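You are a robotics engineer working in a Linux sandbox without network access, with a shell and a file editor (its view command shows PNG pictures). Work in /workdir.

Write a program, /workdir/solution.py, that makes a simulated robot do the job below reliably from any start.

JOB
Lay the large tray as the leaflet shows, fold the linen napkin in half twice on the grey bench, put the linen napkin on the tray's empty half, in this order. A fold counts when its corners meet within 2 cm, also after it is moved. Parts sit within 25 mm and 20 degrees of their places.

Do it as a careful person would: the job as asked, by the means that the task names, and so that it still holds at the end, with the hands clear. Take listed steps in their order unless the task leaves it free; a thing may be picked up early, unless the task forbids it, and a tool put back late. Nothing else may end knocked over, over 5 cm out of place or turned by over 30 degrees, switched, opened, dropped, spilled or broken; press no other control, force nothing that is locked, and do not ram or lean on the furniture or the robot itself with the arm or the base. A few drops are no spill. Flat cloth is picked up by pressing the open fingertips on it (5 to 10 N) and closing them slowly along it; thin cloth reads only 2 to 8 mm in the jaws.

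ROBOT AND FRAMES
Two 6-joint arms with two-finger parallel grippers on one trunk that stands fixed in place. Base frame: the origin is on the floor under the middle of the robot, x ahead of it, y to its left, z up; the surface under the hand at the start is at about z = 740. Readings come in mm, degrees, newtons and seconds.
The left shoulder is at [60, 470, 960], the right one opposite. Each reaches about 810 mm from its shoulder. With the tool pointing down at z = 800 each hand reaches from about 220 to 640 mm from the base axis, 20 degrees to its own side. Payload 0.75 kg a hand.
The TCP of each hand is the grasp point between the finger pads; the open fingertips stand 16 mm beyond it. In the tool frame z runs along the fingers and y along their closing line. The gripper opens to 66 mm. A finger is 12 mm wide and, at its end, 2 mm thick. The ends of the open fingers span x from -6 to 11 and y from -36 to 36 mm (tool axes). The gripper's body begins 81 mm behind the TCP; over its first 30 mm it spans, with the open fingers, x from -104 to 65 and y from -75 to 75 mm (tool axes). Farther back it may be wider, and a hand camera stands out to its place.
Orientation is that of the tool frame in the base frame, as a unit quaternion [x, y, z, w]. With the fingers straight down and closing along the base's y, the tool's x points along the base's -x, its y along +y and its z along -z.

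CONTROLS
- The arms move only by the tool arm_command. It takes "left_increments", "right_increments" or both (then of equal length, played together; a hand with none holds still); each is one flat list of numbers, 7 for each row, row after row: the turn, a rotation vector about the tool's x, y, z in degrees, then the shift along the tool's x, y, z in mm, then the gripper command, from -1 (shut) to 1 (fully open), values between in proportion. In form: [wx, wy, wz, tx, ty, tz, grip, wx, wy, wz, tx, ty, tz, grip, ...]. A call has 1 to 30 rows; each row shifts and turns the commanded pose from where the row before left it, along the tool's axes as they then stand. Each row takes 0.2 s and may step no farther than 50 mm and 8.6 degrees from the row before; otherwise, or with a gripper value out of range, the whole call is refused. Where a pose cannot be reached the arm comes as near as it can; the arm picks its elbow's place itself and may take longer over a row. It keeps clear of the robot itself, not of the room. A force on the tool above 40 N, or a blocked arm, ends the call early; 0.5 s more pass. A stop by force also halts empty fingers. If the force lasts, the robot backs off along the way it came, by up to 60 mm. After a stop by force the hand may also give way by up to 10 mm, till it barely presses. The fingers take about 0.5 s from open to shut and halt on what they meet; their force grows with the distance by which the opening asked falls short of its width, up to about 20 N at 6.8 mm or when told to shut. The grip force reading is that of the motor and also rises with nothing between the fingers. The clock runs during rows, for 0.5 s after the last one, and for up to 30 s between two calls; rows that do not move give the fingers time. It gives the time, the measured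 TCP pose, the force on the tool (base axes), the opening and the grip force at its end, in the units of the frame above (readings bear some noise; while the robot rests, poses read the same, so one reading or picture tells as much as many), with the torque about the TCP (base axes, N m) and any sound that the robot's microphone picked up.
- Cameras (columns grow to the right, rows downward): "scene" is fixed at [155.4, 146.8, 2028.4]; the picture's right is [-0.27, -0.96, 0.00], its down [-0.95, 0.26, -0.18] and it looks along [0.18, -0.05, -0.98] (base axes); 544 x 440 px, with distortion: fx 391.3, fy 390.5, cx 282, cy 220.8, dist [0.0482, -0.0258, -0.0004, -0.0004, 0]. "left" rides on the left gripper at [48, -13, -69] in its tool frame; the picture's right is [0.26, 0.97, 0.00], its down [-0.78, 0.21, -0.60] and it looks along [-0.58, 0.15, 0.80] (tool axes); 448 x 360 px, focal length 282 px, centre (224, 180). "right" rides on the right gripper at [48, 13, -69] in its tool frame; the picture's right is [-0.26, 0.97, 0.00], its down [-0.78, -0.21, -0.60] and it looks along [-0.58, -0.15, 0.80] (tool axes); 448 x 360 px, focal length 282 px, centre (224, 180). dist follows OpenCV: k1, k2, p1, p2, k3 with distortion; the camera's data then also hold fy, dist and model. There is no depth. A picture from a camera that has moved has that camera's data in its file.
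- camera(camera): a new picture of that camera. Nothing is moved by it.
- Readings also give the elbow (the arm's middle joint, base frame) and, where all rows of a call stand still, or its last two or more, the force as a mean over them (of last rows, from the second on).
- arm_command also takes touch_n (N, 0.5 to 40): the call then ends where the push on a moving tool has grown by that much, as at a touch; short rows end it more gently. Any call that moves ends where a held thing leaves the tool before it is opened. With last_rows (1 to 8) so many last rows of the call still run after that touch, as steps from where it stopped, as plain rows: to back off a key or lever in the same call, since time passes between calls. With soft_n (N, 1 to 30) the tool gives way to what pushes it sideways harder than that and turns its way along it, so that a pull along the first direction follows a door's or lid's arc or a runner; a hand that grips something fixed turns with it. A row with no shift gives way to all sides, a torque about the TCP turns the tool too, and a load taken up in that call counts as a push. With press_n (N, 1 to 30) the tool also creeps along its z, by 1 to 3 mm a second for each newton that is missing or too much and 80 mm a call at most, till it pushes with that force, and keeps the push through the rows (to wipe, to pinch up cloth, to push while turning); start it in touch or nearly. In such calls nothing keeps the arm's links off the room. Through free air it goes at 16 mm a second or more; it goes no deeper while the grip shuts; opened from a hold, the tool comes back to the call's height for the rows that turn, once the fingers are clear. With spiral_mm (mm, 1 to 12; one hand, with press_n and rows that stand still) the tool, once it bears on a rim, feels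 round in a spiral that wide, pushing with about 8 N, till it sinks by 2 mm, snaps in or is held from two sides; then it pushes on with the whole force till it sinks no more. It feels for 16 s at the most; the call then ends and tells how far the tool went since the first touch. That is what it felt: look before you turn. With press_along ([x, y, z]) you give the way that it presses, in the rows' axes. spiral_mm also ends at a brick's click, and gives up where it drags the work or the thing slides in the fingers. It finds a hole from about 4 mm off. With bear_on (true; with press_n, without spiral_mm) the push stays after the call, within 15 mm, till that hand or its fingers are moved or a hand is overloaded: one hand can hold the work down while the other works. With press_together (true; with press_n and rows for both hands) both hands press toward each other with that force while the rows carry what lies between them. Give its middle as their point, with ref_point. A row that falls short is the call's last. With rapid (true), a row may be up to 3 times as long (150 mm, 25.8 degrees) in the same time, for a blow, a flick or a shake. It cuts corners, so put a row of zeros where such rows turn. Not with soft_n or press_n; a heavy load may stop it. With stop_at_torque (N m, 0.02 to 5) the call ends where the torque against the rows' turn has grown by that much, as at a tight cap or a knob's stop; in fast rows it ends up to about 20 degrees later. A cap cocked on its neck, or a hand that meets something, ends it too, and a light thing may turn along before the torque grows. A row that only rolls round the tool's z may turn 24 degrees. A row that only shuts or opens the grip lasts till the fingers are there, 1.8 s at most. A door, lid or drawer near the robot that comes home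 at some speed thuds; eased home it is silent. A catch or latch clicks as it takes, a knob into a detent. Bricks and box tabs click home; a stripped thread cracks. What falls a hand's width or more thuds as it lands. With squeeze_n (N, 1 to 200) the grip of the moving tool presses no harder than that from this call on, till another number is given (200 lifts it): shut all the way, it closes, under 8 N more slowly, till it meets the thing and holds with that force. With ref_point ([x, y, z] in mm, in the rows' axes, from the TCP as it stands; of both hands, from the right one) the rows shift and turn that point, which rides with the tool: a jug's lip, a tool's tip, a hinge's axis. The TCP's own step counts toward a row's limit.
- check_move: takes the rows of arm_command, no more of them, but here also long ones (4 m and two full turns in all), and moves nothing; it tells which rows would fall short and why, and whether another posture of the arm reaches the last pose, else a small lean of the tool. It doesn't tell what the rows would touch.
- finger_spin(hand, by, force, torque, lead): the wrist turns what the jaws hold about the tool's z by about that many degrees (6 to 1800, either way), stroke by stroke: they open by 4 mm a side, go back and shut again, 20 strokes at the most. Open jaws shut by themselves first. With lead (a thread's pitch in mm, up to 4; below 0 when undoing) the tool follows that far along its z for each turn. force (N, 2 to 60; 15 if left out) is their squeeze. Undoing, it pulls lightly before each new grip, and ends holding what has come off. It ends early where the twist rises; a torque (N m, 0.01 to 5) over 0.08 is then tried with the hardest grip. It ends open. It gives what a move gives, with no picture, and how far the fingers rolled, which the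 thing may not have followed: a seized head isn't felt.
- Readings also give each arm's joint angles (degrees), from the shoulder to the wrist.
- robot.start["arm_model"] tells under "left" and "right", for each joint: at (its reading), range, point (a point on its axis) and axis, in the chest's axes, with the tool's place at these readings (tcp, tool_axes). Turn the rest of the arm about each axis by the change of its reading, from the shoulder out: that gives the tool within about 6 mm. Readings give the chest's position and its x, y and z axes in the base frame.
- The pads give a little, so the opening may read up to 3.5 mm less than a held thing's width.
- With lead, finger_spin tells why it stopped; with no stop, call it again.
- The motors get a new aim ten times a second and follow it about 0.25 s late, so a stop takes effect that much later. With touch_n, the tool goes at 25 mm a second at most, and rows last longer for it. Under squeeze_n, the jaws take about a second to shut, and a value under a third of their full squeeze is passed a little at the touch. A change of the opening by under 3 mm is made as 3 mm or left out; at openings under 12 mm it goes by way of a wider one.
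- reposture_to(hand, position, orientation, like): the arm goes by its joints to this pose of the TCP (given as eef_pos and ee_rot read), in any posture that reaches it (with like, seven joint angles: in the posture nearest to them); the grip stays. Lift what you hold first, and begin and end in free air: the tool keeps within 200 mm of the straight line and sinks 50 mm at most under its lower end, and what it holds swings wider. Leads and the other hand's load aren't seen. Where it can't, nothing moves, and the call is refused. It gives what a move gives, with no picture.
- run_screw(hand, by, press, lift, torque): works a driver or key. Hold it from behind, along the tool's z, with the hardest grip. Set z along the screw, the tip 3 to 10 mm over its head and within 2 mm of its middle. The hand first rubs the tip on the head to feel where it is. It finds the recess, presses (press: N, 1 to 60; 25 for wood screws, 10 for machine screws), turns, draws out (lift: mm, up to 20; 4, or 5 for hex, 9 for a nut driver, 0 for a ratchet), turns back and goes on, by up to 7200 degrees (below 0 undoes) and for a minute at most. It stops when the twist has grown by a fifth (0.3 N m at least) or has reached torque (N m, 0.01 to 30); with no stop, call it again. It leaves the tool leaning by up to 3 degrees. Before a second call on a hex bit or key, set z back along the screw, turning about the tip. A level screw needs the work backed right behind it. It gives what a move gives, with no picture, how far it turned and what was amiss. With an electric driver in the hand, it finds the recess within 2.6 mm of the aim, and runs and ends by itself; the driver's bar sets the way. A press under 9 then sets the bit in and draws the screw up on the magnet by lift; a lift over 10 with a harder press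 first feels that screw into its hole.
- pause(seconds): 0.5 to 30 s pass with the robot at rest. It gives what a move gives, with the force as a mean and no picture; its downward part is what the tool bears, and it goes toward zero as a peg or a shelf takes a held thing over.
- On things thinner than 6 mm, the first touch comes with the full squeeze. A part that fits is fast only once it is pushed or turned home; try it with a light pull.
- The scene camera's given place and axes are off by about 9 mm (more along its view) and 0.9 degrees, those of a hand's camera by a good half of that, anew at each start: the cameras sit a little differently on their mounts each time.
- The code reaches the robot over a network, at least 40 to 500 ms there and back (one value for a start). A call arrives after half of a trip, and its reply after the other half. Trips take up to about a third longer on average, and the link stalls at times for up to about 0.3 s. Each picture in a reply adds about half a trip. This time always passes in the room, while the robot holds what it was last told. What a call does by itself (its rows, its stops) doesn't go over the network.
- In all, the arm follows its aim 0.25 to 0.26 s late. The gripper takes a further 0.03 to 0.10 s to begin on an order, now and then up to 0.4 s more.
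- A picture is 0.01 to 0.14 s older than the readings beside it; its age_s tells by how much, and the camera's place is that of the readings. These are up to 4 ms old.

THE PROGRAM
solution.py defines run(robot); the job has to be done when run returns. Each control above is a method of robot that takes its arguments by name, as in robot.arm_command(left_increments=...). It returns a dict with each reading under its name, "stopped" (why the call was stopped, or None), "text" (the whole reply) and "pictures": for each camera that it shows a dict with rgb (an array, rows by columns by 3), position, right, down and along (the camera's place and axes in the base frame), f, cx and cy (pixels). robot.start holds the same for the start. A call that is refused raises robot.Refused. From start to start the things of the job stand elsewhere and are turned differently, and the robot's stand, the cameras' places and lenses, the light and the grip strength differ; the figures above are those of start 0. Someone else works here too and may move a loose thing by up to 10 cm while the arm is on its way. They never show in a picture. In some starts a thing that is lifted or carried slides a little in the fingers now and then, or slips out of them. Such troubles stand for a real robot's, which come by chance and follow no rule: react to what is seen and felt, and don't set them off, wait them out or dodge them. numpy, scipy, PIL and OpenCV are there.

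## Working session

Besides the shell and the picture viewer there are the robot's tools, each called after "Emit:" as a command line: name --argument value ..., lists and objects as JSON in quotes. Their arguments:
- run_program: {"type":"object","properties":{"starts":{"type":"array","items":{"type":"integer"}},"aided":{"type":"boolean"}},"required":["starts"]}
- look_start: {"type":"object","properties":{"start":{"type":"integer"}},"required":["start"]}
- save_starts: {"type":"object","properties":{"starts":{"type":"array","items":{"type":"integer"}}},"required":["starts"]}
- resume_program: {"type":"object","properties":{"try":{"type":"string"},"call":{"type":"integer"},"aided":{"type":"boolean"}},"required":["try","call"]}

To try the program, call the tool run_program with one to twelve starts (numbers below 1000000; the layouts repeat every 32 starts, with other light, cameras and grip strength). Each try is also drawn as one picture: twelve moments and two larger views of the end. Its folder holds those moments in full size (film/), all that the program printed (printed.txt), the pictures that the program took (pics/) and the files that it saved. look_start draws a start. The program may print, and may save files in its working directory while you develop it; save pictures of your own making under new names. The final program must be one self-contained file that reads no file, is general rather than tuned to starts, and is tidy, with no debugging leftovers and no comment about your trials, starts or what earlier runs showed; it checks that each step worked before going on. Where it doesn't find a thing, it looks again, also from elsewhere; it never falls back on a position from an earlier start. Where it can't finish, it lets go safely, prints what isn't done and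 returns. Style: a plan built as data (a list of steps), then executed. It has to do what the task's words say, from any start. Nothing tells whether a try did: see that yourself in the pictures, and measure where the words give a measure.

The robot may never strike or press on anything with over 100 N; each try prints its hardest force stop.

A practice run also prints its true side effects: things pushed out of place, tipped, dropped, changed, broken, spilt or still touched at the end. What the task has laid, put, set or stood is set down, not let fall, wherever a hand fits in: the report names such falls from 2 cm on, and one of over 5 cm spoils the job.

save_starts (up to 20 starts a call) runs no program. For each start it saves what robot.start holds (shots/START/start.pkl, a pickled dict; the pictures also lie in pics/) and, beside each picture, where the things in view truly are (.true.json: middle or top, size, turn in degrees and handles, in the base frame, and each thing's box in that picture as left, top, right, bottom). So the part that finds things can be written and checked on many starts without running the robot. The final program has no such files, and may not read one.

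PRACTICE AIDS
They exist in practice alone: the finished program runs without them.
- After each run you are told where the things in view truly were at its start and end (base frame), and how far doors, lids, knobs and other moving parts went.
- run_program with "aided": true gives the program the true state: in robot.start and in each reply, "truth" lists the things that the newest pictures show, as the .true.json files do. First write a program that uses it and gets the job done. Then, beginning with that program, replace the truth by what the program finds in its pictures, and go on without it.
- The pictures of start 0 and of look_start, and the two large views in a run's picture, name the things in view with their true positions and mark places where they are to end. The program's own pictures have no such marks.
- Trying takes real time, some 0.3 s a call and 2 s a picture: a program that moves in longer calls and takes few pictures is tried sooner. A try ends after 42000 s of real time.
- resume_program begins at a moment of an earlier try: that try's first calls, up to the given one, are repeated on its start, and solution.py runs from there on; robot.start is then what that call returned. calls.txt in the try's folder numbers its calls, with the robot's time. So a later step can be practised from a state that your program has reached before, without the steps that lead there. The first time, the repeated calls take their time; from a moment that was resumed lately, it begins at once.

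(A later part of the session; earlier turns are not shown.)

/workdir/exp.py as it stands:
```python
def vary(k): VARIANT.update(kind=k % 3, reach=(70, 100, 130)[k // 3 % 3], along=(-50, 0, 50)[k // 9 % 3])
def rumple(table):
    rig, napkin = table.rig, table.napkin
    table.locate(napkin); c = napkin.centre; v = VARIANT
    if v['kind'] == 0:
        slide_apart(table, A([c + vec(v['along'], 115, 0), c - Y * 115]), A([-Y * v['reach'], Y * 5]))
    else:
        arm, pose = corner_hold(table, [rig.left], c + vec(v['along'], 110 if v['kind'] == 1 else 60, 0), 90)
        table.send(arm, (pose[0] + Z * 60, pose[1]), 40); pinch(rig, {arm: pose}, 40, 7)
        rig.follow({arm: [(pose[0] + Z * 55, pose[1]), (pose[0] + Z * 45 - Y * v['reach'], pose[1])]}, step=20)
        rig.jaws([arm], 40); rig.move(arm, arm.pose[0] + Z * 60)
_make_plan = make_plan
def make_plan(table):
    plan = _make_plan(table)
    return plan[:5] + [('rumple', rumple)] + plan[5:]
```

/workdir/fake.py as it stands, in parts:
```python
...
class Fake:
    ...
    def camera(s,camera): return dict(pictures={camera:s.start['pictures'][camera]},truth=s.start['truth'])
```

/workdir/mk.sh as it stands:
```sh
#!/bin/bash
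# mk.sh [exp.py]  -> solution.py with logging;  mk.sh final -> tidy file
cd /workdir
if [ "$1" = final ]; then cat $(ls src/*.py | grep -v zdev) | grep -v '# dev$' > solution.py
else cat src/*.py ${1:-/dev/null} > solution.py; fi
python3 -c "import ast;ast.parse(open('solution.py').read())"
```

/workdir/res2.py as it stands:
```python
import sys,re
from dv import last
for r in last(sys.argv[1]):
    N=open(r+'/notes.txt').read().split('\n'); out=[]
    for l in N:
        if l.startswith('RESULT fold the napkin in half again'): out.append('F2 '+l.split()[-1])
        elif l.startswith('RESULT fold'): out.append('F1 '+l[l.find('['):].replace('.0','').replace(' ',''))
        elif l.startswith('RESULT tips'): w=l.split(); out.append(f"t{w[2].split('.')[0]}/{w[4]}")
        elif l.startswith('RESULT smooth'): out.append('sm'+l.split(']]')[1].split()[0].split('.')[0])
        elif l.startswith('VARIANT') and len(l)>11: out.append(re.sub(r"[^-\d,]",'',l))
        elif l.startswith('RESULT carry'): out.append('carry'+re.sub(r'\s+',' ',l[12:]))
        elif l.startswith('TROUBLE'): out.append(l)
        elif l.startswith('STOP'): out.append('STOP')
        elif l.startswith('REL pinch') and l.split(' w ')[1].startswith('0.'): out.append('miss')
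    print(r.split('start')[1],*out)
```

View /workdir/runs/069_start1010/film.png

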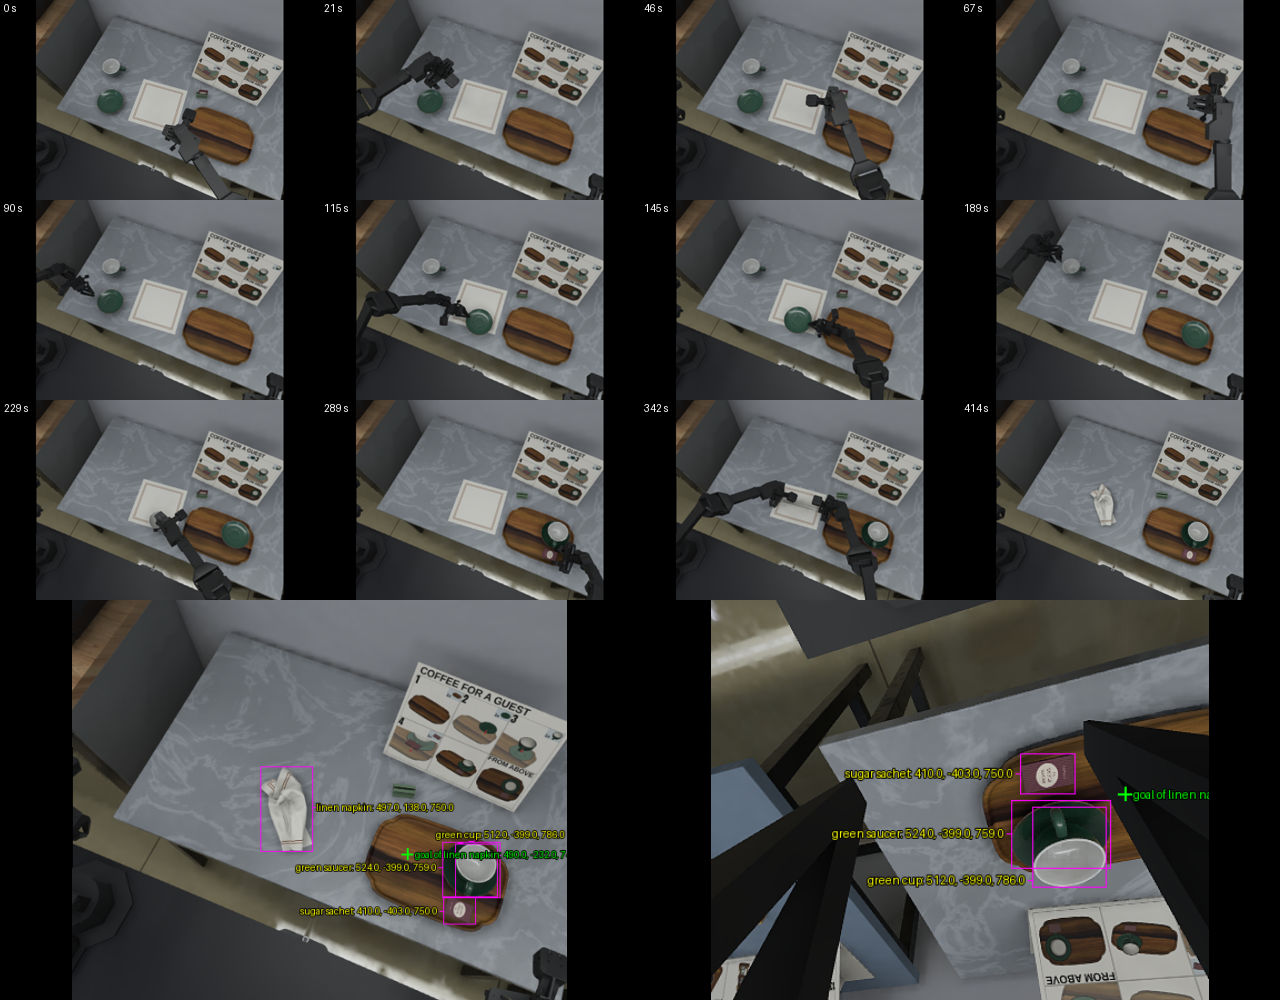

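```bash
cd /workdir; tail -48 runs/069_start1010/calls.txt | cut -c1-220; ls runs/069_start1010/pics | grep png | tail -18
```

```text
120 292.2 s arm_command
121 293.5 s arm_command
122 299.6 s arm_command
123 299.8 s camera
124 303.7 s arm_command
125 303.9 s camera
126 307.7 s arm_command
127 311.6 s arm_command
128 311.8 s camera
129 317.5 s arm_command
130 323.6 s arm_command
131 323.8 s camera
132 324.1 s camera
133 326.2 s arm_command
134 327.7 s arm_command
135 329.0 s arm_command
136 330.5 s arm_command
137 331.6 s arm_command
138 341.7 s arm_command
139 343.6 s arm_command
140 345.5 s arm_command
141 350.7 s arm_command
142 355.5 s arm_command
143 357.0 s arm_command
144 358.9 s arm_command
145 364.8 s arm_command
146 368.5 s arm_command
147 368.7 s camera
148 372.6 s arm_command
149 372.8 s camera
150 376.6 s arm_command
151 376.9 s camera
152 380.6 s arm_command
153 380.8 s camera
154 385.1 s arm_command
155 385.3 s camera
156 389.3 s arm_command
157 389.5 s camera
158 393.6 s arm_command
159 393.7 s camera
160 397.6 s arm_command
161 401.7 s arm_command
162 401.9 s camera
163 406.0 s arm_command
164 406.2 s camera
165 410.2 s arm_command
166 410.4 s camera
167 414.3 s arm_command
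132_right.png
134_right.png
137_right.png
151_right.png
153_right.png
157_left.png
160_left.png
161_right.png
179_left.png
181_left.png
183_left.png
185_scene.png
187_right.png
189_right.png
191_right.png
195_left.png
197_left.png
199_left.png
```

```bash
cd /workdir && for s in 26 1013 1027; do echo $s $(ls runs/069_start$s/pics | grep png | tail -22); done; cat > mont.py <<'EOF'
import sys,cv2,numpy as np,glob
run,cols,sc=sys.argv[1],int(sys.argv[2]),float(sys.argv[3]); ims=[]
for a in sys.argv[4:]:
    s,k=a.split(':'); f=glob.glob(f'runs/{run}_start{s}/pics/{int(k):03d}_*.png')[0]; im=cv2.resize(cv2.imread(f),(int(448*sc),int(360*sc)),interpolation=cv2.INTER_CUBIC if sc>1 else cv2.INTER_AREA)
    cv2.putText(im,a,(4,14),0,0.5,(0,255,255),1); ims.append(im)
while len(ims)%cols: ims.append(ims[0]*0)
cv2.imwrite('tmp/a.png',np.vstack([np.hstack(ims[i:i+cols]) for i in range(0,len(ims),cols)]))
EOF
```

```text
26 142_right.png 155_right.png 157_right.png 159_right.png 163_left.png 164_right.png 183_right.png 185_right.png 189_left.png 190_right.png 207_right.png 211_left.png 222_left.png 225_right.png 227_right.png 229_right.png 231_right.png 234_right.png 245_right.png 248_right.png 250_right.png 252_right.png
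1013 218_right.png 230_right.png 233_right.png 245_right.png 247_right.png 249_right.png 253_left.png 254_right.png 273_left.png 275_left.png 279_left.png 280_right.png 297_right.png 300_left.png 304_right.png 306_right.png 308_right.png 320_right.png 322_right.png 334_right.png 337_right.png 339_right.png
1027 189_right.png 191_right.png 195_left.png 196_right.png 215_right.png 218_left.png 221_right.png 223_right.png 226_right.png 240_right.png 243_left.png 246_right.png 250_left.png 253_right.png 256_left.png 259_right.png 263_left.png 266_right.png 269_left.png 273_right.png 275_right.png 277_right.png
```

```bash
cd /workdir && python3 mont.py 069 4 0.85 26:207 26:211 26:222 26:225 26:227 26:229 26:231 26:234 26:245 26:248 26:250 26:252 && cp tmp/a.png tmp/b.png && python3 mont.py 069 4 0.85 1013:245 1013:247 1013:249 1013:273 1013:275 1013:297 1013:300 1013:306 1013:320 1013:322 1013:334 1013:337
```

```text
(no output)
```

View /workdir/tmp/b.png

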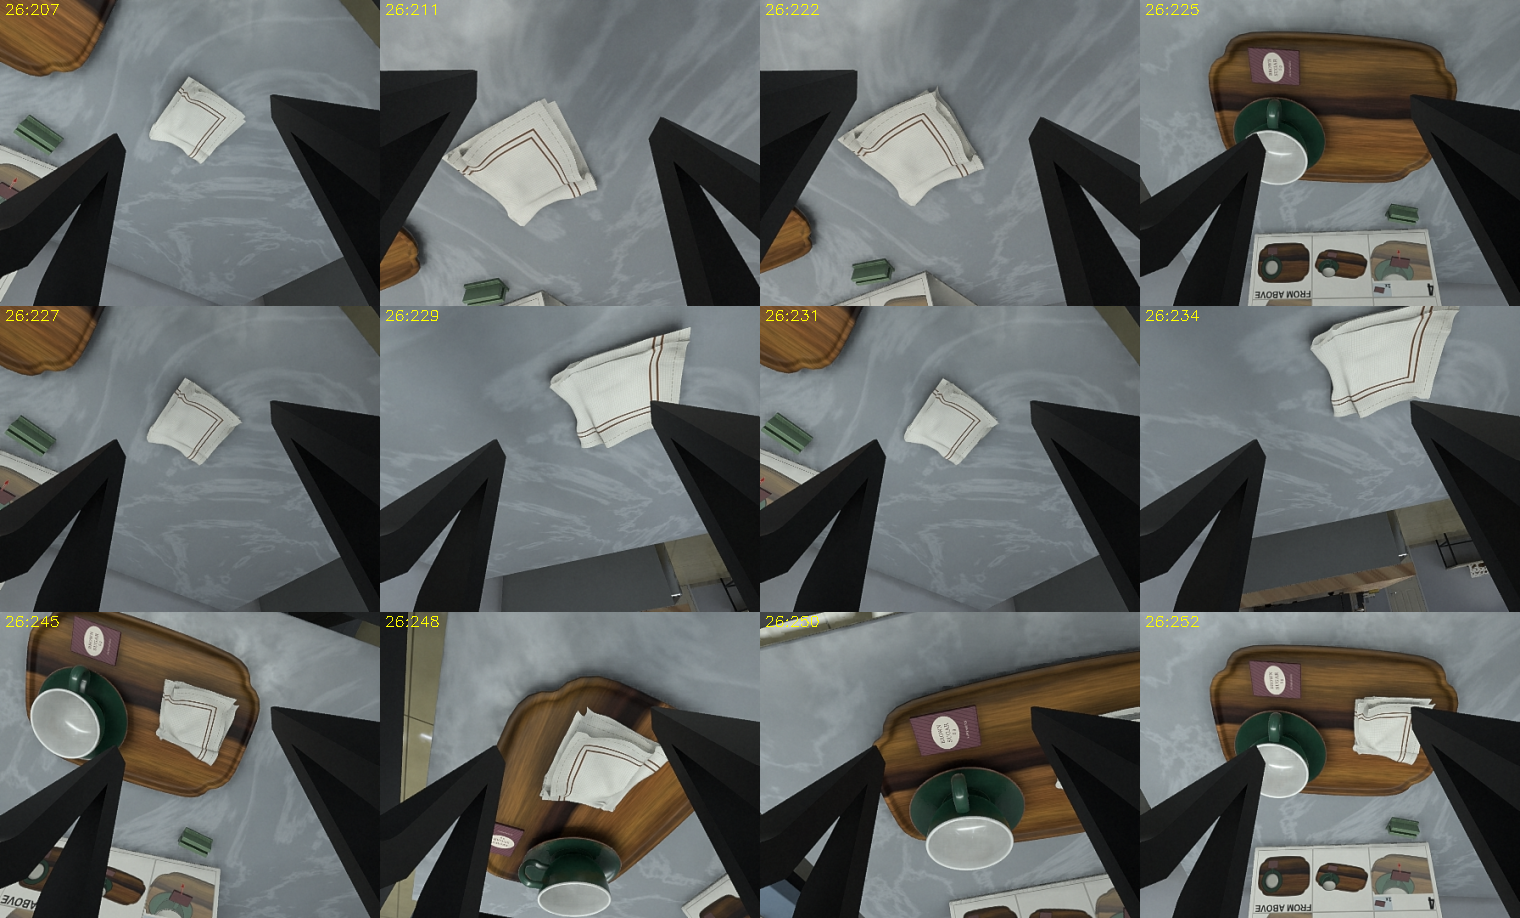

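View /workdir/tmp/a.png

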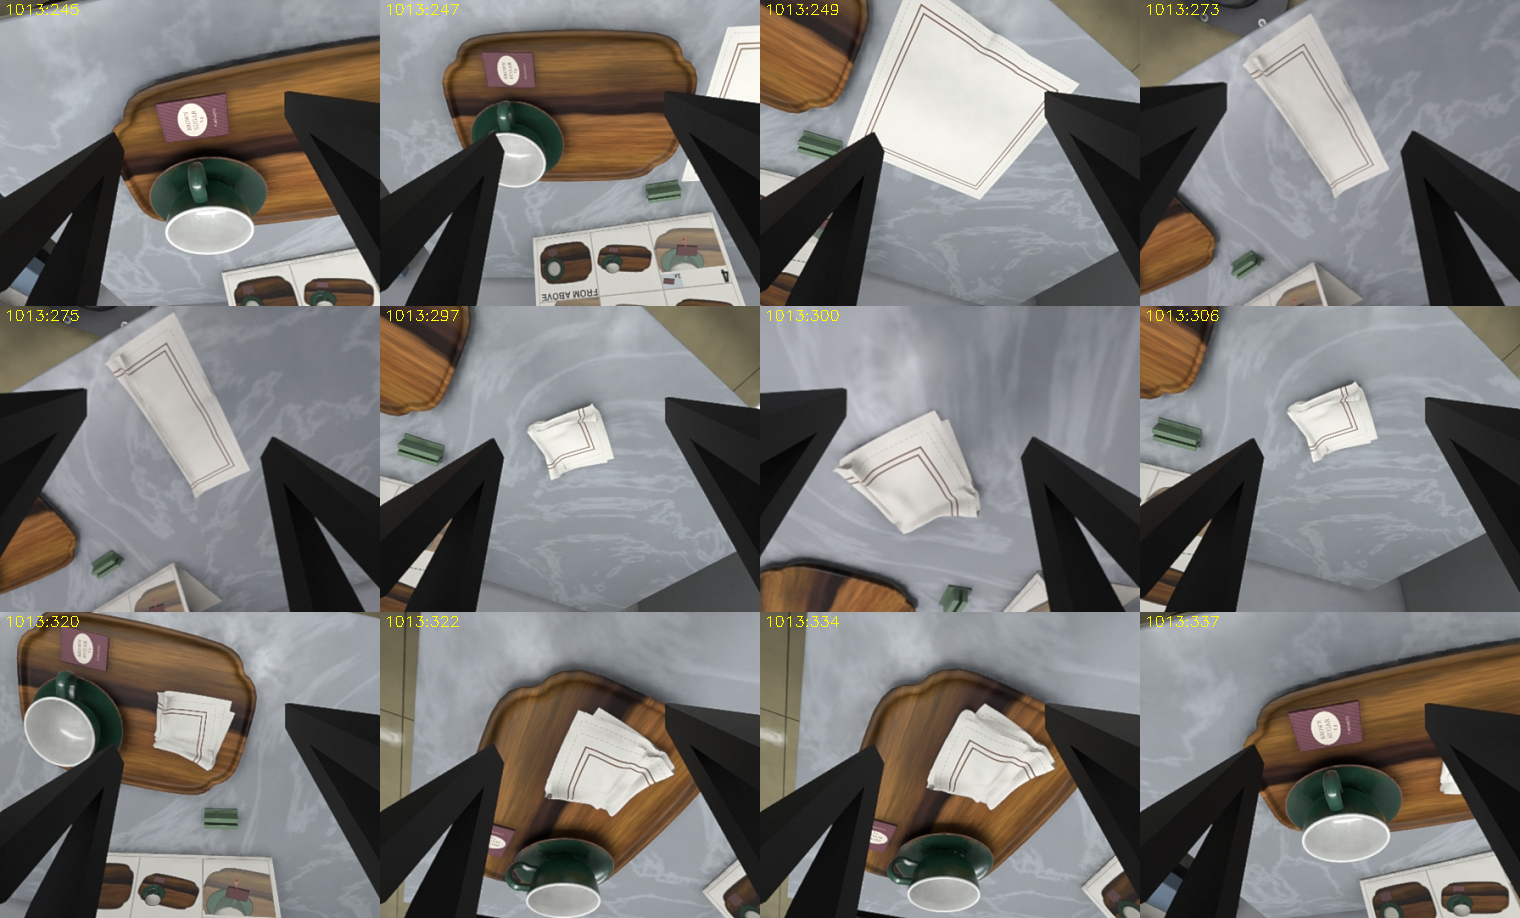

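```bash
cd /workdir && ./mk.sh && grep -n "arm_command" runs/069_start1013/calls.txt | sed -n '/ 5[01][0-9]\.[0-9] s/p' | head -0; python3 - <<'EOF'
for s in (1010,1013):
    L=[l.split() for l in open(f'runs/069_start{s}/calls.txt') if l[0].isdigit()]
    t=[float(l[1]) for l in L]; d=[round(b-a,1) for a,b in zip(t,t[1:])]
    k=[i for i,x in enumerate(d) if x>8 and t[i]>300]
    print(s,[(L[i+1][0],d[i:i+9]) for i in k][-3:])
EOF
```

```text
1010 [('138', [10.1, 1.9, 1.9, 5.2, 4.8, 1.5, 1.9, 5.9, 3.7])]
1013 [('224', [8.5, 1.5, 1.9, 6.7, 1.1, 4.1, 2.5, 2.4, 1.7])]
```

Emit:
run_program --starts '[1010,26,1013,1027,28,1042,1074,1106,1045,1077]' --aided true

```text
start 1010: the program ran to its end; ended at 557 s after 250 calls; force stops 0; side effects: none; picture: runs/070_start1010/film.png
truly, at the start (base frame, mm): green saucer middle [442.0, 325.0, 751.0], turned 33.0 degrees; green cup middle [641.0, 392.0, 771.0], turned -73.0 degrees; sugar sachet middle [687.0, -157.0, 781.0], turned -75.0 degrees; linen napkin middle [531.0, 58.0, 740.0], its own corners [[379.0, 185.0, 740.0], [404.0, -94.0, 740.0], [683.0, -69.0, 740.0], [658.0, 210.0, 740.0]], 100% lying open; grey bench top [660.0, -50.0, 740.0], turned -90.0 degrees; tray's empty half top [490.0, -232.0, 748.0], turned -90.0 degrees; large wooden tray middle [490.0, -315.0, 748.0], turned -90.0 degrees; sugar holder middle [687.0, -157.0, 752.0], turned -75.0 degrees
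truly, at the end (base frame, mm): green saucer middle [522.0, -398.0, 759.0], turned 37.0 degrees; green cup middle [508.0, -395.0, 786.0], turned 179.0 degrees; sugar sachet middle [409.0, -406.0, 750.0], turned 180.0 degrees; linen napkin middle [495.0, -230.0, 753.0], its own corners [[441.0, -167.0, 748.0], [443.0, -169.0, 749.0], [440.0, -172.0, 748.0], [439.0, -176.0, 748.0]], 16% lying open; grey bench top [660.0, -50.0, 740.0], turned -90.0 degrees; tray's empty half top [490.0, -232.0, 748.0], turned -90.0 degrees

start 26: the program ran to its end; ended at 542 s after 265 calls; force stops 0; side effects: none; picture: runs/070_start26/film.png
truly, at the start (base frame, mm): green saucer middle [342.0, 343.0, 751.0], turned 70.0 degrees; green cup middle [569.0, 315.0, 771.0], turned 39.0 degrees; sugar sachet middle [619.0, -193.0, 781.0], turned -100.0 degrees; linen napkin middle [423.0, 3.0, 740.0], its own corners [[277.0, 137.0, 740.0], [289.0, -143.0, 740.0], [569.0, -131.0, 740.0], [557.0, 149.0, 740.0]], 100% lying open; grey bench top [560.0, -100.0, 740.0], turned -90.0 degrees; tray's empty half top [390.0, -282.0, 748.0], turned -90.0 degrees; microwave timer dial middle [550.0, 876.0, 1007.0], turned to 0.0 degrees (shut 0.0, open 300.0); microwave power dial middle [550.0, 876.0, 1104.0], turned to 180.0 degrees (shut 0.0, open 180.0); large wooden tray middle [390.0, -365.0, 748.0], turned -90.0 degrees; sugar holder middle [619.0, -193.0, 752.0], turned -100.0 degrees; leaflet middle [790.0, -316.0, 873.0], turned -83.0 degrees
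truly, at the end (base frame, mm): green saucer middle [426.0, -448.0, 759.0], turned 73.0 degrees; green cup middle [414.0, -452.0, 786.0], turned -173.0 degrees; sugar sachet middle [308.0, -451.0, 750.0], turned 0.0 degrees; linen napkin middle [389.0, -271.0, 753.0], its own corners [[351.0, -209.0, 748.0], [358.0, -206.0, 750.0], [350.0, -201.0, 752.0], [352.0, -211.0, 749.0]], 14% lying open; grey bench top [560.0, -100.0, 740.0], turned -90.0 degrees; tray's empty half top [390.0, -282.0, 748.0], turned -90.0 degrees; large wooden tray middle [390.0, -365.0, 748.0], turned -90.0 degrees
truly, parts that move: microwave timer dial turns from 0 (shut) to 300 (open) degrees: 0 at the start, 0 to 0 on the way, 0 at the end; microwave power dial turns from 0 (shut) to 180 (open) degrees: 180 at the start, 180 to 180 on the way, 180 at the end

start 1013: the program ran to its end; ended at 553 s after 251 calls; force stops 0; side effects: none; picture: runs/070_start1013/film.png
truly, at the start (base frame, mm): green saucer middle [400.0, 292.0, 751.0], turned -94.0 degrees; green cup middle [619.0, 289.0, 771.0], turned 80.0 degrees; sugar sachet middle [678.0, -173.0, 781.0], turned -88.0 degrees; linen napkin middle [497.0, -9.0, 740.0], its own corners [[351.0, 124.0, 740.0], [364.0, -155.0, 740.0], [643.0, -142.0, 740.0], [630.0, 137.0, 740.0]], 100% lying open; grey bench top [660.0, -100.0, 740.0], turned -90.0 degrees; tray's empty half top [490.0, -282.0, 748.0], turned -90.0 degrees; large wooden tray middle [490.0, -365.0, 748.0], turned -90.0 degrees; sugar holder middle [678.0, -173.0, 752.0], turned -88.0 degrees
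truly, at the end (base frame, mm): green saucer middle [529.0, -444.0, 759.0], turned -93.0 degrees; green cup middle [512.0, -445.0, 786.0], turned 180.0 degrees; sugar sachet middle [410.0, -444.0, 750.0], turned -180.0 degrees; linen napkin middle [507.0, -279.0, 753.0], its own corners [[449.0, -217.0, 748.0], [446.0, -220.0, 753.0], [452.0, -230.0, 751.0], [451.0, -219.0, 749.0]], 16% lying open; grey bench top [660.0, -100.0, 740.0], turned -90.0 degrees; tray's empty half top [491.0, -281.0, 748.0], turned -90.0 degrees; large wooden tray middle [491.0, -364.0, 748.0], turned -90.0 degrees

start 1027: the program ran to its end; ended at 514 s after 238 calls; force stops 0; side effects: none; picture: runs/070_start1027/film.png
truly, at the start (base frame, mm): green saucer middle [417.0, 437.0, 751.0], turned 99.0 degrees; green cup middle [656.0, 191.0, 771.0], turned 133.0 degrees; sugar sachet middle [572.0, -59.0, 781.0], turned -113.0 degrees; linen napkin middle [343.0, 234.0, 740.0], its own corners [[204.0, 375.0, 740.0], [202.0, 95.0, 740.0], [482.0, 93.0, 740.0], [484.0, 373.0, 740.0]], 100% lying open; grey bench top [560.0, 100.0, 740.0], turned -90.0 degrees; tray's empty half top [390.0, -82.0, 748.0], turned -90.0 degrees; brass finial middle [400.0, -890.0, 775.0], turned -90.0 degrees; brass finial middle [350.0, -890.0, 775.0], turned -90.0 degrees; dark post middle [400.0, -940.0, 830.0], turned -90.0 degrees; dark post middle [350.0, -940.0, 830.0], turned -90.0 degrees; brass finial middle [450.0, -890.0, 775.0], turned -90.0 degrees; dark post middle [450.0, -940.0, 830.0], turned -90.0 degrees; drip needle middle [499.0, -942.0, 805.0], turned -90.0 degrees; post board middle [420.0, -940.0, 757.0], turned -90.0 degrees
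truly, at the end (base frame, mm): green saucer middle [427.0, -250.0, 759.0], turned 102.0 degrees; green cup middle [418.0, -248.0, 787.0], turned 179.0 degrees; sugar sachet middle [312.0, -247.0, 750.0], turned -180.0 degrees; linen napkin middle [382.0, -107.0, 752.0], its own corners [[319.0, -57.0, 748.0], [313.0, -61.0, 750.0], [305.0, -54.0, 749.0], [313.0, -59.0, 749.0]], 17% lying open; grey bench top [560.0, 100.0, 740.0], turned -90.0 degrees; tray's empty half top [390.0, -82.0, 748.0], turned -90.0 degrees

start 28: the program ran to its end; ended at 472 s after 207 calls; force stops 0; side effects: none; picture: runs/070_start28/film.png
truly, at the start (base frame, mm): green saucer middle [328.0, 126.0, 751.0], turned -98.0 degrees; green cup middle [603.0, 158.0, 771.0], turned -79.0 degrees; sugar sachet middle [577.0, -363.0, 781.0], turned -101.0 degrees; linen napkin middle [380.0, -147.0, 740.0], its own corners [[217.0, -34.0, 740.0], [267.0, -310.0, 740.0], [543.0, -260.0, 740.0], [493.0, 16.0, 740.0]], 100% lying open; grey bench top [560.0, -250.0, 740.0], turned -90.0 degrees; tray's empty half top [390.0, -432.0, 748.0], turned -90.0 degrees; large wooden tray middle [390.0, -515.0, 748.0], turned -90.0 degrees; sugar holder middle [577.0, -363.0, 752.0], turned -101.0 degrees
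truly, at the end (base frame, mm): green saucer middle [427.0, -599.0, 759.0], turned -126.0 degrees; green cup middle [414.0, -601.0, 786.0], turned -176.0 degrees; sugar sachet middle [308.0, -599.0, 750.0], turned -1.0 degrees; linen napkin middle [402.0, -430.0, 752.0], its own corners [[345.0, -365.0, 748.0], [345.0, -373.0, 753.0], [342.0, -363.0, 749.0], [343.0, -367.0, 750.0]], 17% lying open; grey bench top [560.0, -250.0, 740.0], turned -90.0 degrees; tray's empty half top [390.0, -432.0, 748.0], turned -90.0 degrees; large wooden tray middle [390.0, -515.0, 748.0], turned -90.0 degrees

start 1042: the program ran to its end; ended at 544 s after 247 calls; force stops 0; side effects: none; picture: runs/070_start1042/film.png
truly, at the start (base frame, mm): green saucer middle [442.0, 325.0, 751.0], turned 33.0 degrees; green cup middle [641.0, 392.0, 771.0], turned -73.0 degrees; sugar sachet middle [687.0, -157.0, 781.0], turned -75.0 degrees; linen napkin middle [531.0, 58.0, 740.0], its own corners [[379.0, 185.0, 740.0], [404.0, -94.0, 740.0], [683.0, -69.0, 740.0], [658.0, 210.0, 740.0]], 100% lying open; grey bench top [660.0, -50.0, 740.0], turned -90.0 degrees; tray's empty half top [490.0, -232.0, 748.0], turned -90.0 degrees; large wooden tray middle [490.0, -315.0, 748.0], turned -90.0 degrees
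truly, at the end (base frame, mm): green saucer middle [524.0, -398.0, 759.0], turned 35.0 degrees; green cup middle [512.0, -398.0, 786.0], turned -180.0 degrees; sugar sachet middle [410.0, -405.0, 750.0], turned 180.0 degrees; linen napkin middle [500.0, -237.0, 754.0], its own corners [[452.0, -171.0, 748.0], [447.0, -176.0, 749.0], [449.0, -173.0, 749.0], [453.0, -175.0, 749.0]], 15% lying open; grey bench top [660.0, -50.0, 740.0], turned -90.0 degrees; tray's empty half top [490.0, -232.0, 748.0], turned -90.0 degrees

start 1074: the program ran to its end; ended at 516 s after 258 calls; force stops 0; side effects: none; picture: runs/070_start1074/film.png
truly, at the start (base frame, mm): green saucer middle [442.0, 325.0, 751.0], turned 33.0 degrees; green cup middle [641.0, 392.0, 771.0], turned -73.0 degrees; sugar sachet middle [687.0, -157.0, 781.0], turned -75.0 degrees; linen napkin middle [531.0, 58.0, 740.0], its own corners [[379.0, 185.0, 740.0], [404.0, -94.0, 740.0], [683.0, -69.0, 740.0], [658.0, 210.0, 740.0]], 100% lying open; grey bench top [660.0, -50.0, 740.0], turned -90.0 degrees; tray's empty half top [490.0, -232.0, 748.0], turned -90.0 degrees
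truly, at the end (base frame, mm): green saucer middle [524.0, -399.0, 759.0], turned 36.0 degrees; green cup middle [512.0, -399.0, 786.0], turned -180.0 degrees; sugar sachet middle [408.0, -395.0, 750.0], turned -1.0 degrees; linen napkin middle [497.0, -221.0, 753.0], its own corners [[451.0, -156.0, 749.0], [454.0, -164.0, 750.0], [448.0, -160.0, 749.0], [453.0, -160.0, 749.0]], 14% lying open; grey bench top [660.0, -50.0, 740.0], turned -90.0 degrees; tray's empty half top [490.0, -232.0, 748.0], turned -90.0 degrees

start 1106: the program ran to its end; ended at 589 s after 264 calls; force stops 0; side effects: none; picture: runs/070_start1106/film.png
truly, at the start (base frame, mm): green saucer middle [442.0, 325.0, 751.0], turned 33.0 degrees; green cup middle [641.0, 392.0, 771.0], turned -73.0 degrees; sugar sachet middle [687.0, -157.0, 781.0], turned -75.0 degrees; linen napkin middle [531.0, 58.0, 740.0], its own corners [[379.0, 185.0, 740.0], [404.0, -94.0, 740.0], [683.0, -69.0, 740.0], [658.0, 210.0, 740.0]], 100% lying open; grey bench top [660.0, -50.0, 740.0], turned -90.0 degrees; tray's empty half top [490.0, -232.0, 748.0], turned -90.0 degrees; large wooden tray middle [490.0, -315.0, 748.0], turned -90.0 degrees
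truly, at the end (base frame, mm): green saucer middle [526.0, -399.0, 759.0], turned 34.0 degrees; green cup middle [514.0, -400.0, 786.0], turned -173.0 degrees; sugar sachet middle [413.0, -395.0, 750.0], turned 0.0 degrees; linen napkin middle [488.0, -226.0, 753.0], its own corners [[434.0, -165.0, 748.0], [434.0, -176.0, 750.0], [428.0, -174.0, 749.0], [426.0, -174.0, 748.0]], 16% lying open; grey bench top [660.0, -50.0, 740.0], turned -90.0 degrees; tray's empty half top [490.0, -232.0, 748.0], turned -90.0 degrees

start 1045: the program ran to its end; ended at 545 s after 235 calls; force stops 0; side effects: none; picture: runs/070_start1045/film.png
truly, at the start (base frame, mm): green saucer middle [400.0, 292.0, 751.0], turned -94.0 degrees; green cup middle [619.0, 289.0, 771.0], turned 80.0 degrees; sugar sachet middle [678.0, -173.0, 781.0], turned -88.0 degrees; linen napkin middle [497.0, -9.0, 740.0], its own corners [[351.0, 124.0, 740.0], [364.0, -155.0, 740.0], [643.0, -142.0, 740.0], [630.0, 138.0, 740.0]], 100% lying open; grey bench top [660.0, -100.0, 740.0], turned -90.0 degrees; tray's empty half top [490.0, -282.0, 748.0], turned -90.0 degrees; large wooden tray middle [490.0, -365.0, 748.0], turned -90.0 degrees; sugar holder middle [678.0, -173.0, 752.0], turned -88.0 degrees
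truly, at the end (base frame, mm): green saucer middle [527.0, -447.0, 759.0], turned -95.0 degrees; green cup middle [508.0, -449.0, 786.0], turned -170.0 degrees; sugar sachet middle [413.0, -445.0, 750.0], turned -1.0 degrees; linen napkin middle [476.0, -288.0, 753.0], its own corners [[406.0, -233.0, 748.0], [406.0, -239.0, 750.0], [402.0, -235.0, 748.0], [409.0, -242.0, 749.0]], 17% lying open; grey bench top [660.0, -100.0, 740.0], turned -90.0 degrees; tray's empty half top [490.0, -282.0, 748.0], turned -90.0 degrees; large wooden tray middle [490.0, -365.0, 748.0], turned -90.0 degrees

start 1077: the program ran to its end; ended at 522 s after 234 calls; force stops 0; side effects: none; picture: runs/070_start1077/film.png
truly, at the start (base frame, mm): green saucer middle [400.0, 292.0, 751.0], turned -94.0 degrees; green cup middle [619.0, 289.0, 771.0], turned 80.0 degrees; sugar sachet middle [678.0, -173.0, 781.0], turned -88.0 degrees; linen napkin middle [497.0, -9.0, 740.0], its own corners [[351.0, 124.0, 740.0], [364.0, -155.0, 740.0], [643.0, -142.0, 740.0], [630.0, 137.0, 740.0]], 100% lying open; grey bench top [660.0, -100.0, 740.0], turned -90.0 degrees; tray's empty half top [490.0, -282.0, 748.0], turned -90.0 degrees; large wooden tray middle [490.0, -365.0, 748.0], turned -90.0 degrees; sugar holder middle [678.0, -173.0, 752.0], turned -88.0 degrees
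truly, at the end (base frame, mm): green saucer middle [526.0, -448.0, 759.0], turned -92.0 degrees; green cup middle [509.0, -449.0, 786.0], turned -172.0 degrees; sugar sachet middle [411.0, -446.0, 750.0], turned 0.0 degrees; linen napkin middle [482.0, -284.0, 752.0], its own corners [[421.0, -220.0, 748.0], [420.0, -224.0, 750.0], [421.0, -217.0, 750.0], [425.0, -222.0, 749.0]], 18% lying open; grey bench top [660.0, -100.0, 740.0], turned -90.0 degrees; tray's empty half top [490.0, -282.0, 748.0], turned -90.0 degrees; large wooden tray middle [490.0, -365.0, 748.0], turned -90.0 degrees
```

```bash
cd /workdir; python3 res2.py 070 | cut -c1-200; cat > probe.py <<'EOF'
def run(robot):
    s=robot.start
    for k in s:
        if k not in ('pictures','text','truth','arm_model') and 'chest' not in k and 'elbow' not in k and 'torque' not in k: print(k,s[k])
    for c in ('left','right','scene'): r=robot.camera(camera=c)
    for t in r.get('truth') or []:
        if t['name']=='linen napkin': print(t['own_corners'])
EOF
cp probe.py solution.py; cat mkres3.py | cut -c1-260; cat expres_base.py | cut -c1-220
```

```text
26 F1 [11,11,11,11] F2 24 t25/24 t13/11 carry [-4.8 4.2 0. ] -19.42 t17/14 t3/11
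28 F1 [10,10,10,10] F2 11 t11/11 carry [1.8 0.3 0. ] -5.59 t9/11
1010 F1 [5,6,6,5] F2 21 t16/21 t15/12 carry [-2. -2.2 0. ] -8.71 t6/9
1013 F1 [5,16,16,5] F2 14 t3/14 carry [ 6.8 -6.5 0. ] -9.27 t7/14
1027 F1 [10,10,10,10] F2 15 t8/15 carry [-22.2 -29.4 0. ] 7.73 t9/14
1042 F1 [2,2,2,2] F2 8 t2/8 carry [ 2.8 -10.8 0. ] -11.42 t15/16 t6/7
1045 F1 [2,4,4,2] F2 10 t8/10 carry [-24.4 -14.7 0. ] 2.41 t6/10
1074 F1 [12,9,9,12] F2 13 t18/13 t7/10 carry [ 0.8 10.7 0. ] -12.59 t8/9
1077 F1 [1,6,6,1] F2 7 t8/7 carry [-15.2 -8.2 0. ] -5.81 t4/7
1106 F1 [1,4,4,1] F2 20 t23/20 t11/9 STOP carry [-11.3 -2.5 0. ] -1.79 t15/12
# mkres3.py run:start -> expres.py: resume at the first look at the napkin after the dishes, and go on with the plan
from dv import *
import base64,zlib
S={}; STEPS=eval(sys.argv.pop(1))
for a in sys.argv[1:]:
    run,s,i=a.split(':'); r=f'runs/{run}_start{s}'
    L=pickle.load(open(r+'/log.pkl','rb')); N=open(r+'/notes.txt').read().split('\n')
    i=int(i)
    cam=[c for c in (l.split() for l in open(r+'/calls.txt')) if c[3]=='camera'][i]
    P={}
    for l in L[:i+1]:
        for n in ('leaflet','tray','saucer','cup','sugar sachet','sugar holder'):
            p=true_place(l['truth'],n)
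            if p: P[n]=p
    c=A(thing(L[0]['truth'],'linen napkin')['own_corners'])
    front=float(next(l for l in N if l.startswith('front ')).split()[1])-3
    S[tuple(np.round(L[i]['arms']['right']['reading'][0]).tolist())]=dict(arms=L[i]['arms'],scene=L[i]['scene_error'],P=P,napkin=(c.mean(0),wrap(heading(c[1]-c[0]),90)),front=front)
    print(r,'call',int(cam[0])-1,P,front)
open('expres.py','w').write(f'''
import base64,zlib
STATE=pickle.loads(zlib.decompress(base64.b64decode({base64.b64encode(zlib.compress(pickle.dumps(S)))!r})))
def _init(self, robot):
    self.robot=robot; p=A(robot.start['right_eef_pos']); st=self.st=STATE[min(STATE,key=lambda k:np.linalg.norm(A(k)-p))]
    self.left,self.right=Arm.__new__(Arm),Arm.__new__(Arm); self.left.__dict__.update(st['arms']['left']); self.right.__dict__.update(st['arms']['right'])
    self.arms=self.left,self.right; self.scene_error=st['scene']; self.reply=robot.start
Rig.__init__=_init
def begin(table):
    note('VARIANT',{{}}); st=table.rig.st
    for t in table.solids: t.centre,t.yaw=st['P'][t.name][:2]
    table.sachet.standing=st['P']['sugar sachet'][2]; table.napkin.centre,table.napkin.yaw=st['napkin']; table.front=st['front']
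_make_plan=make_plan
def make_plan(table): 
    plan=_make_plan(table); return [plan[k] for k in {STEPS}]
''')

import base64,zlib
STATE=pickle.loads(zlib.decompress(base64.b64decode(b'eJzNmnsglNn/xxl3qaQSbUhXJJEuVnGeUOMSi9w2FLmN2SG5Uy5bCTWUmkpsrSIlRKVSyplILrmtSnRRZqhBSMqt22/M88wsNYzd7/e7v50/nuc85zzneT7nc855f14+nkjBo5eW8bF+YRQlPBKqzirjqVuoaAGJfskqRF
def _init(self, robot):
    self.robot=robot; p=A(robot.start['right_eef_pos']); st=self.st=STATE[min(STATE,key=lambda k:np.linalg.norm(A(k)-p))]
    self.left,self.right=Arm.__new__(Arm),Arm.__new__(Arm); self.left.__dict__.update(st['arms']['left']); self.right.__dict__.update(st['arms']['right'])
    self.arms=self.left,self.right; self.scene_error=st['scene']; self.reply=robot.start
Rig.__init__=_init
def begin(table): note('VARIANT',{})
def RESUMED(fold, share): return share==1
def goon(table,f):
    rig=table.rig; p=rig.st['plan']; f.angle,f.end,f.end_angle,f.half=p[3],A(p[4:7]),p[7],p[-1]; f.ahead=polar(f.end_angle-90); f.top=f.end-f.ahead*p[-2]+Z*(f.drop+14)
    f.hands={rig.left:A(p[8:11]),rig.right:A(p[11:14])}; table.napkin.folds=1
    poses={a:tip_pose(rig.st['tips'][a.name],f.pose(a,f.end,f.angle,f.hands[a][0])[1]) for a in rig.arms}
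    for a in rig.arms: a.push=0.
    f.take(rig,poses) and f.run_through(rig,table.napkin); table.locate(table.napkin)
_make_plan=make_plan
def make_plan(table):
    plan=_make_plan(table)
    return [('fold the napkin in half again',goon,plan[6][2])]
```

Emit:
resume_program --try "069_start1010" --call 141 --aided true

```text
start 1010: the program ran to its end; ended at 352 s after 3 calls; force stops 0; side effects: linen napkin is still touched; picture: runs/071_start1010/film.png
truly, at the start (base frame, mm): green saucer middle [442.0, 325.0, 751.0], turned 33.0 degrees; green cup middle [641.0, 392.0, 771.0], turned -73.0 degrees; sugar sachet middle [687.0, -157.0, 781.0], turned -75.0 degrees; linen napkin middle [531.0, 58.0, 740.0], its own corners [[379.0, 185.0, 740.0], [404.0, -94.0, 740.0], [683.0, -69.0, 740.0], [658.0, 210.0, 740.0]], 100% lying open; grey bench top [660.0, -50.0, 740.0], turned -90.0 degrees; tray's empty half top [490.0, -232.0, 748.0], turned -90.0 degrees; large wooden tray middle [490.0, -315.0, 748.0], turned -90.0 degrees; sugar holder middle [687.0, -157.0, 752.0], turned -75.0 degrees
truly, at the end (base frame, mm): green saucer middle [524.0, -399.0, 759.0], turned 35.0 degrees; green cup middle [512.0, -399.0, 786.0], turned -176.0 degrees; sugar sachet middle [410.0, -403.0, 750.0], turned 179.0 degrees; linen napkin middle [498.0, 151.0, 785.0], its own corners [[577.0, 266.0, 775.0], [418.0, 64.0, 740.0], [437.0, 33.0, 740.0], [585.0, 250.0, 755.0]], 23% lying open; grey bench top [660.0, -50.0, 740.0], turned -90.0 degrees; tray's empty half top [490.0, -232.0, 748.0], turned -90.0 degrees; sugar holder middle [685.0, -158.0, 752.0], turned -76.0 degrees; large wooden tray middle [490.0, -315.0, 748.0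], turned -90.0 degrees
stopped stopped in row 20 (right hand): the held thing left the tool; the commanded pose is now the measured one
time_s 350.7
left_eef_pos [563.9, 224.3, 885.2]
left_ee_rot [0.907, 0.418, 0.032, -0.049]
left_contact_force [-5.3, 2.3, -1.9]
left_width 1.6
left_finger_force 33.0
left_joint angles [28.3, 50.4, 0.0, 43.9, -6.4, 88.1, -101.9]
right_eef_pos [391.9, 40.6, 886.0]
right_ee_rot [-0.319, 0.901, 0.238, 0.172]
right_contact_force [1.6, 1.7, -0.4]
right_width 0.0
right_finger_force 25.9
right_joint angles [53.3, 36.3, 0.0, 76.2, 19.0, 36.6, 2.1]
left joints allow a turn about the tool's z of [70.0, -270.0]
right joints allow a turn about the tool's z of [170.0, -170.0]
stopped in row 20 (right hand) the held thing left the tool; the commanded pose is now the measured one
[[577.0, 266.0, 775.0], [418.0, 64.0, 740.0], [437.0, 33.0, 740.0], [586.0, 250.0, 755.0]]
```

Emit:
resume_program --try "069_start1010" --call 140 --aided true

```text
start 1010: the program ran to its end; ended at 346 s after 3 calls; force stops 0; side effects: linen napkin is still touched; picture: runs/072_start1010/film.png
truly, at the start (base frame, mm): green saucer middle [442.0, 325.0, 751.0], turned 33.0 degrees; green cup middle [641.0, 392.0, 771.0], turned -73.0 degrees; sugar sachet middle [687.0, -157.0, 781.0], turned -75.0 degrees; linen napkin middle [531.0, 58.0, 740.0], its own corners [[379.0, 185.0, 740.0], [404.0, -94.0, 740.0], [683.0, -69.0, 740.0], [658.0, 210.0, 740.0]], 100% lying open; grey bench top [660.0, -50.0, 740.0], turned -90.0 degrees; tray's empty half top [490.0, -232.0, 748.0], turned -90.0 degrees; large wooden tray middle [490.0, -315.0, 748.0], turned -90.0 degrees; sugar holder middle [687.0, -157.0, 752.0], turned -75.0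 degrees
truly, at the end (base frame, mm): green saucer middle [524.0, -399.0, 759.0], turned 35.0 degrees; green cup middle [512.0, -399.0, 786.0], turned -176.0 degrees; sugar sachet middle [410.0, -403.0, 750.0], turned 179.0 degrees; linen napkin middle [527.0, 57.0, 746.0], its own corners [[412.0, 192.0, 740.0], [428.0, -88.0, 740.0], [649.0, -75.0, 740.0], [625.0, 204.0, 740.0]], 80% lying open; grey bench top [660.0, -50.0, 740.0], turned -90.0 degrees; tray's empty half top [490.0, -232.0, 748.0], turned -90.0 degrees; sugar holder middle [685.0, -158.0, 752.0], turned -76.0 degrees; large wooden tray middle [490.0, -315.0, 748.0], turned -90.0 degrees; leaflet middle [857.0, -276.0, 873.0], turned -96.0 degrees
stopped None
time_s 345.5
left_eef_pos [512.3, 181.6, 778.5]
left_ee_rot [0.647, 0.761, 0.033, -0.024]
left_contact_force [-1.4, -0.4, -5.7]
left_width 1.6
left_finger_force 33.0
left_joint angles [34.1, 51.2, 0.0, 63.2, -4.5, 68.0, -45.0]
right_eef_pos [540.0, -74.3, 780.2]
right_ee_rot [0.71, -0.651, -0.202, -0.177]
right_contact_force [13.0, 7.7, -6.4]
right_width 1.6
right_finger_force 33.1
right_joint angles [30.8, 60.6, 0.0, 49.6, 32.9, 60.2, -78.5]
left joints allow a turn about the tool's z of [130.0, -220.0]
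right joints allow a turn about the tool's z of [250.0, -90.0]
[[412.0, 192.0, 740.0], [428.0, -88.0, 740.0], [649.0, -75.0, 740.0], [625.0, 204.0, 740.0]]
```

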